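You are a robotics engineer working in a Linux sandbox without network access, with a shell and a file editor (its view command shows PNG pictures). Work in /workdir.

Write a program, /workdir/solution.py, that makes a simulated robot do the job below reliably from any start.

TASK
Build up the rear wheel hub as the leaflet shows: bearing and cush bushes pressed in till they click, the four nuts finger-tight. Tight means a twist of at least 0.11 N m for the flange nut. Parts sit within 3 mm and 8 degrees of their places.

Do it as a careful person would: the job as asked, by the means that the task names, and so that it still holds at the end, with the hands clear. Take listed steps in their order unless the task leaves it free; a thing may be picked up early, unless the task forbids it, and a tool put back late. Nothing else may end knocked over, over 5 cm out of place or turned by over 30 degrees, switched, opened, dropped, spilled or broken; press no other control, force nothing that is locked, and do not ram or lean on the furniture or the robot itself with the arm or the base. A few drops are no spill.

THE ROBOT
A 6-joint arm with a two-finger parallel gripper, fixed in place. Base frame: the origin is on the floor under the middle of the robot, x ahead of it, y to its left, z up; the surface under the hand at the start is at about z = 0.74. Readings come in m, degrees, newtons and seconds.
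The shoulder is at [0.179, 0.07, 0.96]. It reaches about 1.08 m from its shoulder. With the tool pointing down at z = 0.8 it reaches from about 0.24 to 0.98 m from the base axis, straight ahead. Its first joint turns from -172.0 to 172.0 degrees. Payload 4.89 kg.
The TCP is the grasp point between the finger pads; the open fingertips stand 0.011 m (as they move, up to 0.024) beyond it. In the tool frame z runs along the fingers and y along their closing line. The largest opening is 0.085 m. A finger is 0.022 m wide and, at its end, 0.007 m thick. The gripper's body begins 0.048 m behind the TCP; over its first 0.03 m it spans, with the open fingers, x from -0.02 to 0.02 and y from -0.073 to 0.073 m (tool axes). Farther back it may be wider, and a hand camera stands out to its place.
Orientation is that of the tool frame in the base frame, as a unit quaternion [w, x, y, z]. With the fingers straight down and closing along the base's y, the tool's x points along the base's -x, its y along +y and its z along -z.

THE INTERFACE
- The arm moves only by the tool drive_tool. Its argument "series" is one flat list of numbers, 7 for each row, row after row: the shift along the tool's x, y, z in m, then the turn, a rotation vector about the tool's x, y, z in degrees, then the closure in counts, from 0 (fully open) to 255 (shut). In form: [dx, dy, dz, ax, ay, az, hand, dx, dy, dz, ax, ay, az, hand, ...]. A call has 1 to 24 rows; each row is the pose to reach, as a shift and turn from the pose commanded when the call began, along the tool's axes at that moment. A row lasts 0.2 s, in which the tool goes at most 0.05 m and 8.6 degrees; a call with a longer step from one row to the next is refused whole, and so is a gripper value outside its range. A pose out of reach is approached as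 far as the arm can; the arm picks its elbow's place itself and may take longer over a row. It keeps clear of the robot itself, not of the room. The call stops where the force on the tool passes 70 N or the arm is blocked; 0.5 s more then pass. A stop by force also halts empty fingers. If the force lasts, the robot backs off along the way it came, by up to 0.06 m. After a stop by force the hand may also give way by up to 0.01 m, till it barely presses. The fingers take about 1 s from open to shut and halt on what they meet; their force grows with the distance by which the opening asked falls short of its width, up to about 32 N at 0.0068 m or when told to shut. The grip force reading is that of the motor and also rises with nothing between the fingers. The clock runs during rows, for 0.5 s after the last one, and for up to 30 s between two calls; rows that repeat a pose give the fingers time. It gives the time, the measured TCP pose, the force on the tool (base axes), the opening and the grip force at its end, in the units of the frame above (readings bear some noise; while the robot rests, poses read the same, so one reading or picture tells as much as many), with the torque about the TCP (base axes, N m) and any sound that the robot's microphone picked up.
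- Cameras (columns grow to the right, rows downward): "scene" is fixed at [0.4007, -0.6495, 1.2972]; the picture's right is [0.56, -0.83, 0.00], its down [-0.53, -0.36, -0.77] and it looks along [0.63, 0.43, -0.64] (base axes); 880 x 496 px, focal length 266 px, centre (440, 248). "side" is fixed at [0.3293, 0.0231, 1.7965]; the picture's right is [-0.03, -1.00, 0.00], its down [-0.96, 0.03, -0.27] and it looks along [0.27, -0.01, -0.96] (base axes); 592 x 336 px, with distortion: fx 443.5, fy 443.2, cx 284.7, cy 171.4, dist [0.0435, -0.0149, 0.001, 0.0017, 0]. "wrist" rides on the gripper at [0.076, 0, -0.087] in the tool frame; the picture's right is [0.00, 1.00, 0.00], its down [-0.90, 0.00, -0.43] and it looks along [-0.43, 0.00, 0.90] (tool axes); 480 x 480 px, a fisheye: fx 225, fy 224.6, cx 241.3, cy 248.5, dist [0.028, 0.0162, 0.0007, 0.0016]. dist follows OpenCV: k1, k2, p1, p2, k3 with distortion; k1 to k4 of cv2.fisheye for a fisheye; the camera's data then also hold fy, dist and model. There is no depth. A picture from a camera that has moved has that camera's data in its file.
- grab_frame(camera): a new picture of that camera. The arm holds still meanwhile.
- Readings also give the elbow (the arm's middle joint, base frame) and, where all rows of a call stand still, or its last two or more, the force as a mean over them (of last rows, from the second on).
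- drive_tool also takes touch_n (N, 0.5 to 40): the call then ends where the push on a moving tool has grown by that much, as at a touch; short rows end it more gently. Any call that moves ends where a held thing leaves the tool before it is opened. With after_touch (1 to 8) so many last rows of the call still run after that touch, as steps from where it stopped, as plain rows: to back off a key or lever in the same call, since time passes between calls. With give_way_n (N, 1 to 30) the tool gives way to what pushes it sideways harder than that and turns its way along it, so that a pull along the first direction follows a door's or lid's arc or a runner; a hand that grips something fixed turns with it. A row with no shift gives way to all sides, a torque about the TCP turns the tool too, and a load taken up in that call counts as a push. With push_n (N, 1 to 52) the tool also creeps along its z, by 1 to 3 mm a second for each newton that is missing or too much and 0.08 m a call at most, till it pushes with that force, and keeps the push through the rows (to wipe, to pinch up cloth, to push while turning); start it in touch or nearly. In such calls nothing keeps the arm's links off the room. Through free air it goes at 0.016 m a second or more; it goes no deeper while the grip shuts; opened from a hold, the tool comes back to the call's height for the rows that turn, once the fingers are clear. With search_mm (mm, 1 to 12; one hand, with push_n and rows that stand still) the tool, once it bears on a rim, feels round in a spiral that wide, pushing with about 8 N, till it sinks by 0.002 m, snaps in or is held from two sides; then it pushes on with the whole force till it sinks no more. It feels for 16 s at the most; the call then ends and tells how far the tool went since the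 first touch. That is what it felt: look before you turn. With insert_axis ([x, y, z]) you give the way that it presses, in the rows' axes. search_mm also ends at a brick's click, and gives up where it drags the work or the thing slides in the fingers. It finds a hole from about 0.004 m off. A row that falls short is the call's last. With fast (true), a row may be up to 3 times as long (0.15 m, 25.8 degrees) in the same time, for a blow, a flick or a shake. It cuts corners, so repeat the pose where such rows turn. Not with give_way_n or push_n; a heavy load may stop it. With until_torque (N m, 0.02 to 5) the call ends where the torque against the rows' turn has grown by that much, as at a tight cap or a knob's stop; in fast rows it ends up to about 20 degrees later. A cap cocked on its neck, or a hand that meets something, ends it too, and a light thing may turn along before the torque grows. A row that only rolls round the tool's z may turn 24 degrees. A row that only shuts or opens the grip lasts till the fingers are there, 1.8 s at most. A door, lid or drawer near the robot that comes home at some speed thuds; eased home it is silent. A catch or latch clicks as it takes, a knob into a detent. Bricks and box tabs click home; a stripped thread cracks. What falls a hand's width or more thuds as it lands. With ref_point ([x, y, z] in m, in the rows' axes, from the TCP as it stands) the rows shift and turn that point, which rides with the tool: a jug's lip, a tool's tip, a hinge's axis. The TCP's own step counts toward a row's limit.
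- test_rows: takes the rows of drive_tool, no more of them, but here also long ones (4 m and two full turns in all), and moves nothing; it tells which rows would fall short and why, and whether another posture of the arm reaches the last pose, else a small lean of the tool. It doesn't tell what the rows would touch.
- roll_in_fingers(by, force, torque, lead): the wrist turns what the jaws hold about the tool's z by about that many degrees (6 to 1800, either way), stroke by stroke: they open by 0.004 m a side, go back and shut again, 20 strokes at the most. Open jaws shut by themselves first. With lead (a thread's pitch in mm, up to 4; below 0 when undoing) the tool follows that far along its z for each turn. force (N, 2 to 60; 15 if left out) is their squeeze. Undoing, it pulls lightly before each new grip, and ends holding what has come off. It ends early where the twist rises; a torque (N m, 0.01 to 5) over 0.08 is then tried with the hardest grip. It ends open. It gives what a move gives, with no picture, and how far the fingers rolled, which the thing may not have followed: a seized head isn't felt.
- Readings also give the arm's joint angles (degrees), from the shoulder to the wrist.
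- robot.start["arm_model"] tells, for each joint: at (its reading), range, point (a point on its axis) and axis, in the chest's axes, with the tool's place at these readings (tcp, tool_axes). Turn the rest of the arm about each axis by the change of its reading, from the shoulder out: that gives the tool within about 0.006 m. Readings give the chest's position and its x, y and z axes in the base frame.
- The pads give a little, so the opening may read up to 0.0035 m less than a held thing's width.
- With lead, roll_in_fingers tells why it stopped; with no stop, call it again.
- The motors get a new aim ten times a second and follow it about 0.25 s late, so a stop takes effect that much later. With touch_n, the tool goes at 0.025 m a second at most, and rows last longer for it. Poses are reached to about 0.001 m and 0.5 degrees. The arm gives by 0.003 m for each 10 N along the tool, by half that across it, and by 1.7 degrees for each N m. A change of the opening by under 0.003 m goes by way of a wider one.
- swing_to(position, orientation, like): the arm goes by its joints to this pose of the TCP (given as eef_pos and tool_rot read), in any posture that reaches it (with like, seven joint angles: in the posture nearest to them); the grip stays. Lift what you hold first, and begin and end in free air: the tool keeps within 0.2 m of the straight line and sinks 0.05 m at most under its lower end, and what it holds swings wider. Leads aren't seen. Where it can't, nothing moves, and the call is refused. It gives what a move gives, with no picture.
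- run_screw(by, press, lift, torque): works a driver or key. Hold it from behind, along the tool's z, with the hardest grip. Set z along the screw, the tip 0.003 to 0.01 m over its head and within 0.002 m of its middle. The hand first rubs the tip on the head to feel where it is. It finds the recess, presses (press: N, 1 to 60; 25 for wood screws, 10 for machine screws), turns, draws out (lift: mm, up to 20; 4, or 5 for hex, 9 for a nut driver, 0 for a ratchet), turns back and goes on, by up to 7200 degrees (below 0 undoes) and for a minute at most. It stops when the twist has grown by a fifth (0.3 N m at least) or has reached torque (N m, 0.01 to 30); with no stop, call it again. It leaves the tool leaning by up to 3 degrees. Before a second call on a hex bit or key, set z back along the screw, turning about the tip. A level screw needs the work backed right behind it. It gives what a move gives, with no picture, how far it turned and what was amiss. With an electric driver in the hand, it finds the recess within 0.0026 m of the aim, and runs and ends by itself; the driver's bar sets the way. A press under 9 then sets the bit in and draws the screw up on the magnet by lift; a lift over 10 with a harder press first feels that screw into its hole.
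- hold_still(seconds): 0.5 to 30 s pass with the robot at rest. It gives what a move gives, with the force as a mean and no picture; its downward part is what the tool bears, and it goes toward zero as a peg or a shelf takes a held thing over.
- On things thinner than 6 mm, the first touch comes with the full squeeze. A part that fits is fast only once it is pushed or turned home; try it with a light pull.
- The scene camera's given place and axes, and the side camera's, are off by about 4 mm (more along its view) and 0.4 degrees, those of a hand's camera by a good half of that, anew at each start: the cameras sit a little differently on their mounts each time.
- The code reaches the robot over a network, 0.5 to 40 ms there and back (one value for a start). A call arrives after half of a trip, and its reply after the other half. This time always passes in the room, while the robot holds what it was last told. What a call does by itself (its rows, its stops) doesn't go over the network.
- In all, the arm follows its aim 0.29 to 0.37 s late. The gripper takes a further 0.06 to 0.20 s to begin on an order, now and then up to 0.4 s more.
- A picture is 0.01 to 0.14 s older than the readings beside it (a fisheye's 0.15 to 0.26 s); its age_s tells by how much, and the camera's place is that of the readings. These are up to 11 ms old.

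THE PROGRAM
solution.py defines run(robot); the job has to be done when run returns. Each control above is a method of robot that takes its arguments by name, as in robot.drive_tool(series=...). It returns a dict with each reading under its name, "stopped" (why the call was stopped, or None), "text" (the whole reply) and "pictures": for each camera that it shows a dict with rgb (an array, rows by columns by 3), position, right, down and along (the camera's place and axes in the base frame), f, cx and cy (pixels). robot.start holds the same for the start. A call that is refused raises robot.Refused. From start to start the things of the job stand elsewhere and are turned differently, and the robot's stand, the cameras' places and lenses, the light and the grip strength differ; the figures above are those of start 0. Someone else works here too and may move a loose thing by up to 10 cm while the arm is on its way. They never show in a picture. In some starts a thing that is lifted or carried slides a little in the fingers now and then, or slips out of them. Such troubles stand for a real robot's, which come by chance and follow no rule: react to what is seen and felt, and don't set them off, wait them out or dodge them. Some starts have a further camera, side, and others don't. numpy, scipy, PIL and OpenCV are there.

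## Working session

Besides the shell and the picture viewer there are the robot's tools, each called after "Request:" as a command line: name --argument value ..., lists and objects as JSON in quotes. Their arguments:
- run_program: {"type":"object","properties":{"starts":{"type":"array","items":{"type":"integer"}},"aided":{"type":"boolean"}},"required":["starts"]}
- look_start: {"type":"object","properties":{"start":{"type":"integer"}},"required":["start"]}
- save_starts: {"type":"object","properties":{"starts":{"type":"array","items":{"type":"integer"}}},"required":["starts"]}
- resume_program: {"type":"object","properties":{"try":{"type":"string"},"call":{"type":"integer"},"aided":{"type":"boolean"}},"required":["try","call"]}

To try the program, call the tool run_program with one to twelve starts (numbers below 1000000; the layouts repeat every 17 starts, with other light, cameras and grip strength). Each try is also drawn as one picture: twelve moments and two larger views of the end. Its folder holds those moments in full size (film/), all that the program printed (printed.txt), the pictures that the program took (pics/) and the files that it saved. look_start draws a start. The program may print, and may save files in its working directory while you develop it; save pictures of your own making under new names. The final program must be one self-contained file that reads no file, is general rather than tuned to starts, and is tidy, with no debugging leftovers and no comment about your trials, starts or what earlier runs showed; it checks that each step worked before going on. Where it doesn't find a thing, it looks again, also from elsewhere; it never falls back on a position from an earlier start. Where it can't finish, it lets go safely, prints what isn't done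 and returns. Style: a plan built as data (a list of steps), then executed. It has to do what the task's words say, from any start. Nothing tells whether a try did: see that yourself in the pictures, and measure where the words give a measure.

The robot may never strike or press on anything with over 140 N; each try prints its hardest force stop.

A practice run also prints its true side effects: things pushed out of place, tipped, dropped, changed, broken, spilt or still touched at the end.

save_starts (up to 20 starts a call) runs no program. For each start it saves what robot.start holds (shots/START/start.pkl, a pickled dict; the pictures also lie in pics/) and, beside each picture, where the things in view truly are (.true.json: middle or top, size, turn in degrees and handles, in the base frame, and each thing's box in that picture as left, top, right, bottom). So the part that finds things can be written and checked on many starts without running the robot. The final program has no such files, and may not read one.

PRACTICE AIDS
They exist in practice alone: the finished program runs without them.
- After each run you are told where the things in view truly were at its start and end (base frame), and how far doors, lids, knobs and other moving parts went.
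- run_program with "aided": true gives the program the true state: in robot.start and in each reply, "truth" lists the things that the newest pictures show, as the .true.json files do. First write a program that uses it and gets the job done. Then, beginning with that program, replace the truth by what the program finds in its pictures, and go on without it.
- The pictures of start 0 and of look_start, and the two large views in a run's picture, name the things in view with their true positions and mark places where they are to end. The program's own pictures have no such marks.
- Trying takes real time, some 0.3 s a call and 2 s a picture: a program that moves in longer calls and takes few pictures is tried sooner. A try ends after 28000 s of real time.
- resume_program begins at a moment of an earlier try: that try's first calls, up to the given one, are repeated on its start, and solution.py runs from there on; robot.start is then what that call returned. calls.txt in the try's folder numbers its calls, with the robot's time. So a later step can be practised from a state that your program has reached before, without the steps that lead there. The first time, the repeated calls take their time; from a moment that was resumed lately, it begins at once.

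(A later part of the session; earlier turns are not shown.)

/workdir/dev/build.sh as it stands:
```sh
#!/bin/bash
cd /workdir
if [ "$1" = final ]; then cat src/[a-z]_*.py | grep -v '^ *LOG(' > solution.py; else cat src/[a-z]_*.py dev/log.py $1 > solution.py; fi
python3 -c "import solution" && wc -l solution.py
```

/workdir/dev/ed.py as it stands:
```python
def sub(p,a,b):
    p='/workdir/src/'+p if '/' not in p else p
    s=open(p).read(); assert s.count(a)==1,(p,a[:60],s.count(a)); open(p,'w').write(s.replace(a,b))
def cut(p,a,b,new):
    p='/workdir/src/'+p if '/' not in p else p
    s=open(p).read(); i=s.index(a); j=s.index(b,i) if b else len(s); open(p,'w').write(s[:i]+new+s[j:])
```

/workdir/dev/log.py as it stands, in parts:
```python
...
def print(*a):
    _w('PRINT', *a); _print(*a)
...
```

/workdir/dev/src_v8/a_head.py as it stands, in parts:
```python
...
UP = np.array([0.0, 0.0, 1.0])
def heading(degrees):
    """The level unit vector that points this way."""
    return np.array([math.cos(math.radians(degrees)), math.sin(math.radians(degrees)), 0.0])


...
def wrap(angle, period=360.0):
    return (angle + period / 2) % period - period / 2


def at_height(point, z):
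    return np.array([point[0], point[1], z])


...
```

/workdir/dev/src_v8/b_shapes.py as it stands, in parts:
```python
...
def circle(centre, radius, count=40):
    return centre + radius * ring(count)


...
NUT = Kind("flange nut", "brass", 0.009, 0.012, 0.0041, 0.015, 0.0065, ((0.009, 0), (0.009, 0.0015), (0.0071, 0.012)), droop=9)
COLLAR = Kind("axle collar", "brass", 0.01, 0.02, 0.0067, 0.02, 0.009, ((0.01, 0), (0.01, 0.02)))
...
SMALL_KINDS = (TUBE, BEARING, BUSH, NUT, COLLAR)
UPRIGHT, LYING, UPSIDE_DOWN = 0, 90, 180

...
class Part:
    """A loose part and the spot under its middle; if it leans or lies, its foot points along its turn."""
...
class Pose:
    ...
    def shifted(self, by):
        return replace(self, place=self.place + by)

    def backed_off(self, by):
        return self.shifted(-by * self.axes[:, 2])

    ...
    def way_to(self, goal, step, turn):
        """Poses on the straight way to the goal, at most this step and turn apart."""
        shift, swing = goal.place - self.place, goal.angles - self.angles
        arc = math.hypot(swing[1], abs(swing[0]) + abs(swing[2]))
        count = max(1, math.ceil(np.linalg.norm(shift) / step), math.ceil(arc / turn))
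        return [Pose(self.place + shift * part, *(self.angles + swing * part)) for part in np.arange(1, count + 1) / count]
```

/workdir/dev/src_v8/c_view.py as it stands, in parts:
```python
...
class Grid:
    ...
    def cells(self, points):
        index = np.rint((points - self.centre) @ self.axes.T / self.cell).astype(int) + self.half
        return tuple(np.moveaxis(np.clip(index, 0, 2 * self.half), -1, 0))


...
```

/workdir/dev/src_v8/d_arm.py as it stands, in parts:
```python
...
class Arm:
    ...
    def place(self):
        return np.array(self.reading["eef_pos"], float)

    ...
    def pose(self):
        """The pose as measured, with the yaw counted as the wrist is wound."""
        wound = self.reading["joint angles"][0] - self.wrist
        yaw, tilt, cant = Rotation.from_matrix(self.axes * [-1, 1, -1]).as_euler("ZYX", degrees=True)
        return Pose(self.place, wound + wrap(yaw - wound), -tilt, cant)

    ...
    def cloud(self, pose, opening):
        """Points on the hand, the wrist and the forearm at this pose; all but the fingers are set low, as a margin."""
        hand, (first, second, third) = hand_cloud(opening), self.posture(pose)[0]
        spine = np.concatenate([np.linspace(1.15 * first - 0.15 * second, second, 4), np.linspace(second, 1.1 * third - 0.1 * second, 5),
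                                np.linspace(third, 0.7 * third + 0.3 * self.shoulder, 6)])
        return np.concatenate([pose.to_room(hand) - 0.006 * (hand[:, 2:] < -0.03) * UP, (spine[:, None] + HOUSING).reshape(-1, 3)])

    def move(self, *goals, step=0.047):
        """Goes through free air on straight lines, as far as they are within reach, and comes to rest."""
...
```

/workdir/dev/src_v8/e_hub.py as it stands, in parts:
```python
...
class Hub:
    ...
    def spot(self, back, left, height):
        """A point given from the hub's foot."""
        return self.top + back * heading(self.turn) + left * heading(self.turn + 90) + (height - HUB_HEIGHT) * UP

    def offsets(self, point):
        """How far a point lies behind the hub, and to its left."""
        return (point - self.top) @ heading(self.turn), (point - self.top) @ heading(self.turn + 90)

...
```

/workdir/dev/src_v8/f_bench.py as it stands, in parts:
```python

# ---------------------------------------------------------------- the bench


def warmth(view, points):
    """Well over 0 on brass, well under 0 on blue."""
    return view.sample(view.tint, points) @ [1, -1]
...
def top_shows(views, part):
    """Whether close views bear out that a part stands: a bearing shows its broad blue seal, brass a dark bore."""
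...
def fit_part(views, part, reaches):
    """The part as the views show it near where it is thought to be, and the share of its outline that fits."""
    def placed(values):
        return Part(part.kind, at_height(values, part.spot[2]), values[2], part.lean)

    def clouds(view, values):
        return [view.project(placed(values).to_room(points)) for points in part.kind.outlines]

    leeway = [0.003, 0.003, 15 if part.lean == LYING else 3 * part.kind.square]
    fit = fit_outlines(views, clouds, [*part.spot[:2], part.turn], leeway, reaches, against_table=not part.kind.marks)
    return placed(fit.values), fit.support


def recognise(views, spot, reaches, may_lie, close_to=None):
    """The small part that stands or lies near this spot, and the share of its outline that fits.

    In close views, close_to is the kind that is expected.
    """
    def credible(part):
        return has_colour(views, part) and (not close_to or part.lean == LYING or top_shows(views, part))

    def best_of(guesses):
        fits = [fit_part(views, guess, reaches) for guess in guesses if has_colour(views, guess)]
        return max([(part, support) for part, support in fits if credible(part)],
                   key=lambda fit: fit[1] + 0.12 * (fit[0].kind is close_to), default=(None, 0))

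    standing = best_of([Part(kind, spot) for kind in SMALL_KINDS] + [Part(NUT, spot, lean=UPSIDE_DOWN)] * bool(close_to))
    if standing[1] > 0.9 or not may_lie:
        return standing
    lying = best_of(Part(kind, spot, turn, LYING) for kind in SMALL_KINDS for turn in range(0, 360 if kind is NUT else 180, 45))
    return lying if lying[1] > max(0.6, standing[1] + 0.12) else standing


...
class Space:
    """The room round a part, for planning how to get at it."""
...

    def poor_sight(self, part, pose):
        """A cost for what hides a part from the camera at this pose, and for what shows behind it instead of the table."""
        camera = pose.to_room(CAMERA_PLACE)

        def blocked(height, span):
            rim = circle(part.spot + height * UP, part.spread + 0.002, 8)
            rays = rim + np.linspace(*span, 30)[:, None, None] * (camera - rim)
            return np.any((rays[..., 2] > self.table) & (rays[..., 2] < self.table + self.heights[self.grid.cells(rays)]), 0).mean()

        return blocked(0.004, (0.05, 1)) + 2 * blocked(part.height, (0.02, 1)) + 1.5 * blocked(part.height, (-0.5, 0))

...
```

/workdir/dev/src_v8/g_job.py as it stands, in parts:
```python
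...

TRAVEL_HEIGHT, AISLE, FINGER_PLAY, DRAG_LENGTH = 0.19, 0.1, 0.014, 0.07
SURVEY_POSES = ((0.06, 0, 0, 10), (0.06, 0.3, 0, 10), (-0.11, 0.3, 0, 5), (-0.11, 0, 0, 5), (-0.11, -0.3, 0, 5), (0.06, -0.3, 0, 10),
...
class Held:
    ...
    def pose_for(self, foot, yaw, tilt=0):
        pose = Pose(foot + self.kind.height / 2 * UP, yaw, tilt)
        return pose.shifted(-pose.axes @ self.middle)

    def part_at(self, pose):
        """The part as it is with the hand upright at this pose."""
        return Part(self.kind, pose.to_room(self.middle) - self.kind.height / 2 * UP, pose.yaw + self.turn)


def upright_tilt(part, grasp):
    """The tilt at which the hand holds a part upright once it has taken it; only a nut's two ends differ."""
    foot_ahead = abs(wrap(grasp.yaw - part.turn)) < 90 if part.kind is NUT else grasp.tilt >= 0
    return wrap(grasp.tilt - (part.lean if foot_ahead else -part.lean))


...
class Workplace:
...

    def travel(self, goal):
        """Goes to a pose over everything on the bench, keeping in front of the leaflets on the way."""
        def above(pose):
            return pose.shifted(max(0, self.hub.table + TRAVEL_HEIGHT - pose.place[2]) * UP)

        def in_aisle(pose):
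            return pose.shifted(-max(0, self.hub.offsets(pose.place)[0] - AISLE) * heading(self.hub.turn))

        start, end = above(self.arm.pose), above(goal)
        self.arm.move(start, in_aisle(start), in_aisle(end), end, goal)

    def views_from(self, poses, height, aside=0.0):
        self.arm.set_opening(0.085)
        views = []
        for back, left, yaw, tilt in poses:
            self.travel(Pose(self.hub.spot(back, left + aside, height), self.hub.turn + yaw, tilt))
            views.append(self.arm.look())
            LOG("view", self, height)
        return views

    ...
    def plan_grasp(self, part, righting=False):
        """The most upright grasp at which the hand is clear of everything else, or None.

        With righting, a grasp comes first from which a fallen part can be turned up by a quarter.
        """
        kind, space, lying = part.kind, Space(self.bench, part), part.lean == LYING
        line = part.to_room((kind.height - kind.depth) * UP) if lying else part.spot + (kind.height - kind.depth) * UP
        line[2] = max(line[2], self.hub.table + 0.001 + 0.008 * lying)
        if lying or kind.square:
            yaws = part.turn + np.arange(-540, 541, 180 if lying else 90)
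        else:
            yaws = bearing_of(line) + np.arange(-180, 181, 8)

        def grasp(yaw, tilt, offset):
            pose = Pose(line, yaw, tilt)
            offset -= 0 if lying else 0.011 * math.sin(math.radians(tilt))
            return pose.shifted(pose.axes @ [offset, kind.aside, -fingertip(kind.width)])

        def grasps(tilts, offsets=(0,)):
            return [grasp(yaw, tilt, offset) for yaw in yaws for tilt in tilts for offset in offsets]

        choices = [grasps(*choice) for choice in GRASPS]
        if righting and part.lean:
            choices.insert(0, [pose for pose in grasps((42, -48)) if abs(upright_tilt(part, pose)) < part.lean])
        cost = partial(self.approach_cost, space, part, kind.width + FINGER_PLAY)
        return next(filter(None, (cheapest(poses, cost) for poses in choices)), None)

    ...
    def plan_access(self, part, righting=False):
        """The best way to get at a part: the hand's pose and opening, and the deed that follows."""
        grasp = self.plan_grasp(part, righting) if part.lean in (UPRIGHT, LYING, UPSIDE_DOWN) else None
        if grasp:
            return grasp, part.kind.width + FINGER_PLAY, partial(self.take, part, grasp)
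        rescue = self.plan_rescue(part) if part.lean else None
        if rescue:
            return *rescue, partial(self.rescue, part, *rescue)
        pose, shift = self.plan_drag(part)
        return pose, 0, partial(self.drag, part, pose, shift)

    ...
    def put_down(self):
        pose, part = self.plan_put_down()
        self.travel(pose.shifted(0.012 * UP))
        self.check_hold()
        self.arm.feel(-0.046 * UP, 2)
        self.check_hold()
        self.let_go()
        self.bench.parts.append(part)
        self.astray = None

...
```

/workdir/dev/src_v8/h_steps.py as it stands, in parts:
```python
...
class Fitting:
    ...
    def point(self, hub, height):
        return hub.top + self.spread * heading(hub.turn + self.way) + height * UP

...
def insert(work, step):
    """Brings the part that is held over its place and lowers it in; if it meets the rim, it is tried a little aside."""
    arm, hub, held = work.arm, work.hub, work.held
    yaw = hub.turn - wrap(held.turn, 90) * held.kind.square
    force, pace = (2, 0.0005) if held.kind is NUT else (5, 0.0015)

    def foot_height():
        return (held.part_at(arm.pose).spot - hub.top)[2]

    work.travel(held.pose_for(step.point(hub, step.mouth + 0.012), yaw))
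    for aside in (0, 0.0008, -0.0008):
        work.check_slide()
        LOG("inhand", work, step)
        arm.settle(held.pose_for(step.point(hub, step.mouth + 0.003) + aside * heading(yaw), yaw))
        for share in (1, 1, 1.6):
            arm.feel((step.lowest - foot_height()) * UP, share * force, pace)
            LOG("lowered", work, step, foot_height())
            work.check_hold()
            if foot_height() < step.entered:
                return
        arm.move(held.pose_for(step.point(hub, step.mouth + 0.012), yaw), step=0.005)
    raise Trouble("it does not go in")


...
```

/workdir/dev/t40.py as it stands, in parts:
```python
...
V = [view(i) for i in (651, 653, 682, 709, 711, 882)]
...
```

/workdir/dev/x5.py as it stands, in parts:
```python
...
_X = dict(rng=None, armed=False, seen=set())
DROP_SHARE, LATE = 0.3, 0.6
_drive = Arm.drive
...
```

```bash
cd /workdir; python3 - <<'E'
import sys; sys.path[:0]=['dev','.']
from ed import *
sub('b_shapes.py','UPRIGHT, LYING, UPSIDE_DOWN = 0, 90, 180','UPRIGHT, ON_EDGE, LYING, UPSIDE_DOWN = 0, 45, 90, 180')
sub('f_bench.py','15 if part.lean == LYING else','15 if part.lean % 180 else')
sub('f_bench.py','(not close_to or part.lean == LYING or top_shows(views, part))','(not close_to or part.lean % 180 or top_shows(views, part))')
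sub('f_bench.py','''The small part that stands or lies near this spot''','''The small part that stands, lies or leans near this spot''')
sub('f_bench.py','''    standing = best_of([Part(kind, spot) for kind in SMALL_KINDS] + [Part(NUT, spot, lean=UPSIDE_DOWN)] * bool(close_to))
    if standing[1] > 0.9 or not may_lie:
        return standing
    lying = best_of(Part(kind, spot, turn, LYING) for kind in SMALL_KINDS for turn in range(0, 360 if kind is NUT else 180, 45))
    return lying if lying[1] > max(0.6, standing[1] + 0.12) else standing
''','''    standing = [Part(kind, spot) for kind in SMALL_KINDS] + [Part(NUT, spot, lean=UPSIDE_DOWN)] * bool(close_to)
    lying = [Part(kind, spot, turn, LYING) for kind in SMALL_KINDS for turn in range(0, 360 if kind is NUT else 180, 45) if may_lie]
    leaning = [Part(close_to, spot, turn, ON_EDGE) for turn in range(0, 360, 45) if close_to]
    best = best_of(standing)
    for guesses, good_enough in ((lying, 0.9), (leaning, 0.7)):
        other = best_of(guesses) if best[1] < good_enough else best
        best = other if other[1] > max(0.6, best[1] + 0.12) else best
    return best
''')
sub('g_job.py','''only a nut's two ends differ."""
    foot_ahead = abs(wrap(grasp.yaw - part.turn)) < 90 if part.kind is NUT else grasp.tilt >= 0
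''','''only a nut's two ends differ."""
    either_end = part.lean == LYING and part.kind is not NUT
    foot_ahead = grasp.tilt >= 0 if either_end else abs(wrap(grasp.yaw - part.turn)) < 90
''')
sub('g_job.py','Space(self.bench, part), part.lean == LYING','Space(self.bench, part), part.lean in (ON_EDGE, LYING)')
sub('g_job.py','in (UPRIGHT, LYING, UPSIDE_DOWN) else None','in (UPRIGHT, ON_EDGE, LYING, UPSIDE_DOWN) else None')
sub('g_job.py','''TRAVEL_HEIGHT, AISLE, FINGER_PLAY, DRAG_LENGTH = 0.19, 0.1, 0.014, 0.07''','''TRAVEL_HEIGHT, CARRY_HEIGHT, AISLE, OWN_REACH = 0.19, 0.055, 0.1, 0.45
FINGER_PLAY, DRAG_LENGTH = 0.014, 0.07''')
cut('g_job.py','    def travel(self, goal):','    def views_from','''    def route(self, goal):
        """The corners of a way to a pose that keeps in front of the leaflets."""
        def in_aisle(pose):
            return pose.shifted(-max(0, self.hub.offsets(pose.place)[0] - AISLE) * heading(self.hub.turn))

        return self.arm.pose, in_aisle(self.arm.pose), in_aisle(goal), goal

    def travel(self, goal):
        """Goes to a pose over everything on the bench."""
        self.arm.move(*[pose.at_least(self.hub.table + TRAVEL_HEIGHT) for pose in self.route(goal)], goal)

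    def carry(self, goal):
        """Takes what is held to a pose; held upright and clear of the other kits, it is kept low, so that it cannot fall far."""
        arm, held, corners = self.arm, self.held, self.route(goal)
        if held.tilt or any(math.hypot(pose.tilt, pose.cant) > 3 or abs(self.hub.offsets(pose.place)[1]) > OWN_REACH for pose in corners):
            return self.travel(goal)
        space, foot = Space(self.bench, None), np.concatenate([circle(0 * UP, share * held.kind.radius) for share in (0.3, 0.65, 1)])
        poses = [corners[0]] + [pose for start, end in zip(corners, corners[1:]) for pose in start.way_to(end, 0.04, 7.5)]
        levels = [pose.place[2] + space.rise_needed(held.part_at(pose).spot + foot, arm.cloud(pose, held.width)) for pose in poses]
        levels = np.minimum(ndimage.maximum_filter1d(levels, 3), self.hub.table + TRAVEL_HEIGHT)
        arm.move(*[replace(pose, place=at_height(pose.place, level)) for pose, level in zip(poses, levels)], goal)

''')
sub('b_shapes.py','''    def backed_off(self, by):''','''    def at_least(self, level):
        return self.shifted(max(0, level - self.place[2]) * UP)

    def backed_off(self, by):''')
sub('f_bench.py','''    def poor_sight(self, part, pose):''','''    def rise_needed(self, *clouds):
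        """How far these clouds of points have to rise to be well over other things, even small ones that have been moved."""
        points = np.concatenate(clouds)
        return np.max(self.table + np.maximum(self.margins[-1][self.grid.cells(points)] + 0.004, CARRY_HEIGHT) - points[:, 2])

    def poor_sight(self, part, pose):''')
sub('g_job.py','''TRAVEL_HEIGHT, CARRY_HEIGHT, AISLE, OWN_REACH = 0.19, 0.055, 0.1, 0.45
FINGER_PLAY, DRAG_LENGTH = 0.014, 0.07''','''TRAVEL_HEIGHT, AISLE, OWN_REACH, FINGER_PLAY, DRAG_LENGTH = 0.19, 0.1, 0.45, 0.014, 0.07''')
sub('f_bench.py','''# ---------------------------------------------------------------- the bench

''','''# ---------------------------------------------------------------- the bench

CARRY_HEIGHT = 0.056

''')
sub('g_job.py','self.travel(pose.shifted(0.012 * UP))','self.carry(pose.shifted(0.012 * UP))')
sub('h_steps.py','work.travel(held.pose_for(step.point(hub, step.mouth + 0.012), yaw))','work.carry(held.pose_for(step.point(hub, step.mouth + 0.012), yaw))')
E
dev/build.sh; cat > dev/t41.py <<'E'
exec(open('dev/t40.py').read().split('best = []')[0])
import time, itertools
for i,j in itertools.combinations(range(6),2):
    t=time.time(); p,s=recognise([V[i],V[j]], np.array([0.522+0.002,-0.665-0.002,0.74]), (8,3,2), True, COLLAR)
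    print(i,j,p and (p.kind.name,p.spot.round(4),round(p.turn),p.lean),round(s,2),round(time.time()-t,1))
E
python3 dev/t41.py; cat dev/t31.py | head -40
```

```text
1783 solution.py
[ 0.5218 -0.6653  0.7525] [-1.3  0.6 -0.9 -1.2 -1.9  0.5 -2.3 -1.3 -2.   1.6 -1.2 -0.4]
0 1 ('axle collar', array([ 0.5216, -0.6644,  0.74  ]), -20, 45) 0.98 1.6
0 2 ('axle collar', array([ 0.521 , -0.6643,  0.74  ]), -21, 45) 0.9 1.5
0 3 ('axle collar', array([ 0.522 , -0.6645,  0.74  ]), -18, 45) 0.88 1.5
0 4 ('axle collar', array([ 0.521 , -0.6641,  0.74  ]), -19, 45) 1.0 1.7
0 5 ('axle collar', array([ 0.5213, -0.6645,  0.74  ]), 340, 45) 0.72 1.6
1 2 ('axle collar', array([ 0.521 , -0.6652,  0.74  ]), 343, 45) 0.85 1.4
1 3 ('axle collar', array([ 0.5224, -0.6647,  0.74  ]), -19, 45) 0.99 1.5
1 4 ('axle collar', array([ 0.5218, -0.6646,  0.74  ]), 341, 45) 1.0 1.4
1 5 ('axle collar', array([ 0.5204, -0.6664,  0.74  ]), -4, 90) 0.73 1.0
2 3 ('axle collar', array([ 0.5217, -0.665 ,  0.74  ]), 344, 45) 0.76 1.4
2 4 ('axle collar', array([ 0.5208, -0.6646,  0.74  ]), -20, 45) 0.96 1.4
2 5 ('axle collar', array([ 0.5211, -0.6658,  0.74  ]), -16, 45) 0.99 1.4
3 4 ('axle collar', array([ 0.522 , -0.6646,  0.74  ]), -18, 45) 0.92 1.5
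3 5 ('axle collar', array([ 0.5222, -0.6651,  0.74  ]), -17, 45) 0.84 1.4
4 5 ('axle collar', array([ 0.5209, -0.6656,  0.74  ]), -13, 90) 0.66 1.5
from insp import *
from multiprocessing import Pool
from collections import Counter
L.LOG=lambda *a:None
C=load()
def f(c):
    hub,vs=views(c); p,s=L.examine(vs,L.Part(K[c['kind']],c['foot']),hub.table); T=c['T']
    lean=round(T['tilt']/90)*90; k=NAMES[T['name']]
    if k is not L.NUT: lean%=180
    ok=p is not None and p.kind is k and p.lean==lean
    return k.name,lean,ok,s,p and (p.kind.name,p.lean),p and L.apart(p.spot,T['centre'])*1000,c['run'],c['clock']
if __name__=='__main__':
    with Pool(2) as P: R=P.map(f,C)
    for key in sorted({r[:2] for r in R}):
        S=[r for r in R if r[:2]==key and r[2]]; print(key,len(S),np.percentile([r[3] for r in S],(0,10,50)).round(2) if S else '',np.percentile([r[5] for r in S],(50,90,100)).round(1) if S else '')
    for r in R:
        if not r[2] or r[3]<0.62: print(r)
```

```bash
cd /workdir/dev; time python3 t31.py 2>&1 | cut -c1-170 | tail -32
```

```text
('axle collar', 0) 42 [0.94 0.96 1.  ] [0.4 0.8 1.1]
('axle collar', 90) 5 [0.99 0.99 0.99] [0.6 0.9 0.9]
('bearing', 0) 17 [0.8  0.81 0.9 ] [0.6 1.2 1.4]
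('bearing', 90) 1 [0.88 0.88 0.88] [0.2 0.2 0.2]
('cush bush', 0) 70 [0.65 0.8  0.91] [0.6 1.  1.5]
('cush bush', 90) 11 [0.87 0.89 0.92] [0.8 1.  1.3]
('distance tube', 0) 20 [0.81 0.82 0.9 ] [0.5 0.8 0.9]
('distance tube', 90) 4 [0.89 0.91 0.95] [0.5 0.7 0.7]
('flange nut', 0) 75 [0.91 0.98 1.  ] [0.6 0.9 1.5]
('flange nut', 90) 34 [0.84 0.88 0.93] [0.6 0.9 1.1]
('flange nut', 180) 13 [0.97 0.99 1.  ] [0.4 0.8 0.9]
real	1m44.150s
user	3m4.772s
sys	0m4.345s
```

```bash
cd /workdir; sed -i 's/DROP_SHARE, LATE = 0.3, 0.6/DROP_SHARE, LATE = 0.2, 0.25/; s/_X\[.rng.\].random() < DROP_SHARE/_X["rng"].random() < (0.85 if step.kind.square else DROP_SHARE)/' dev/x5.py; grep -n "DROP_SHARE" dev/x5.py; dev/build.sh dev/x5.py
```

```text
4:DROP_SHARE, LATE = 0.2, 0.25
23:    _X['armed'] = step.name not in _X['seen'] and _X["rng"].random() < (0.85 if step.kind.square else DROP_SHARE)
1809 solution.py
```

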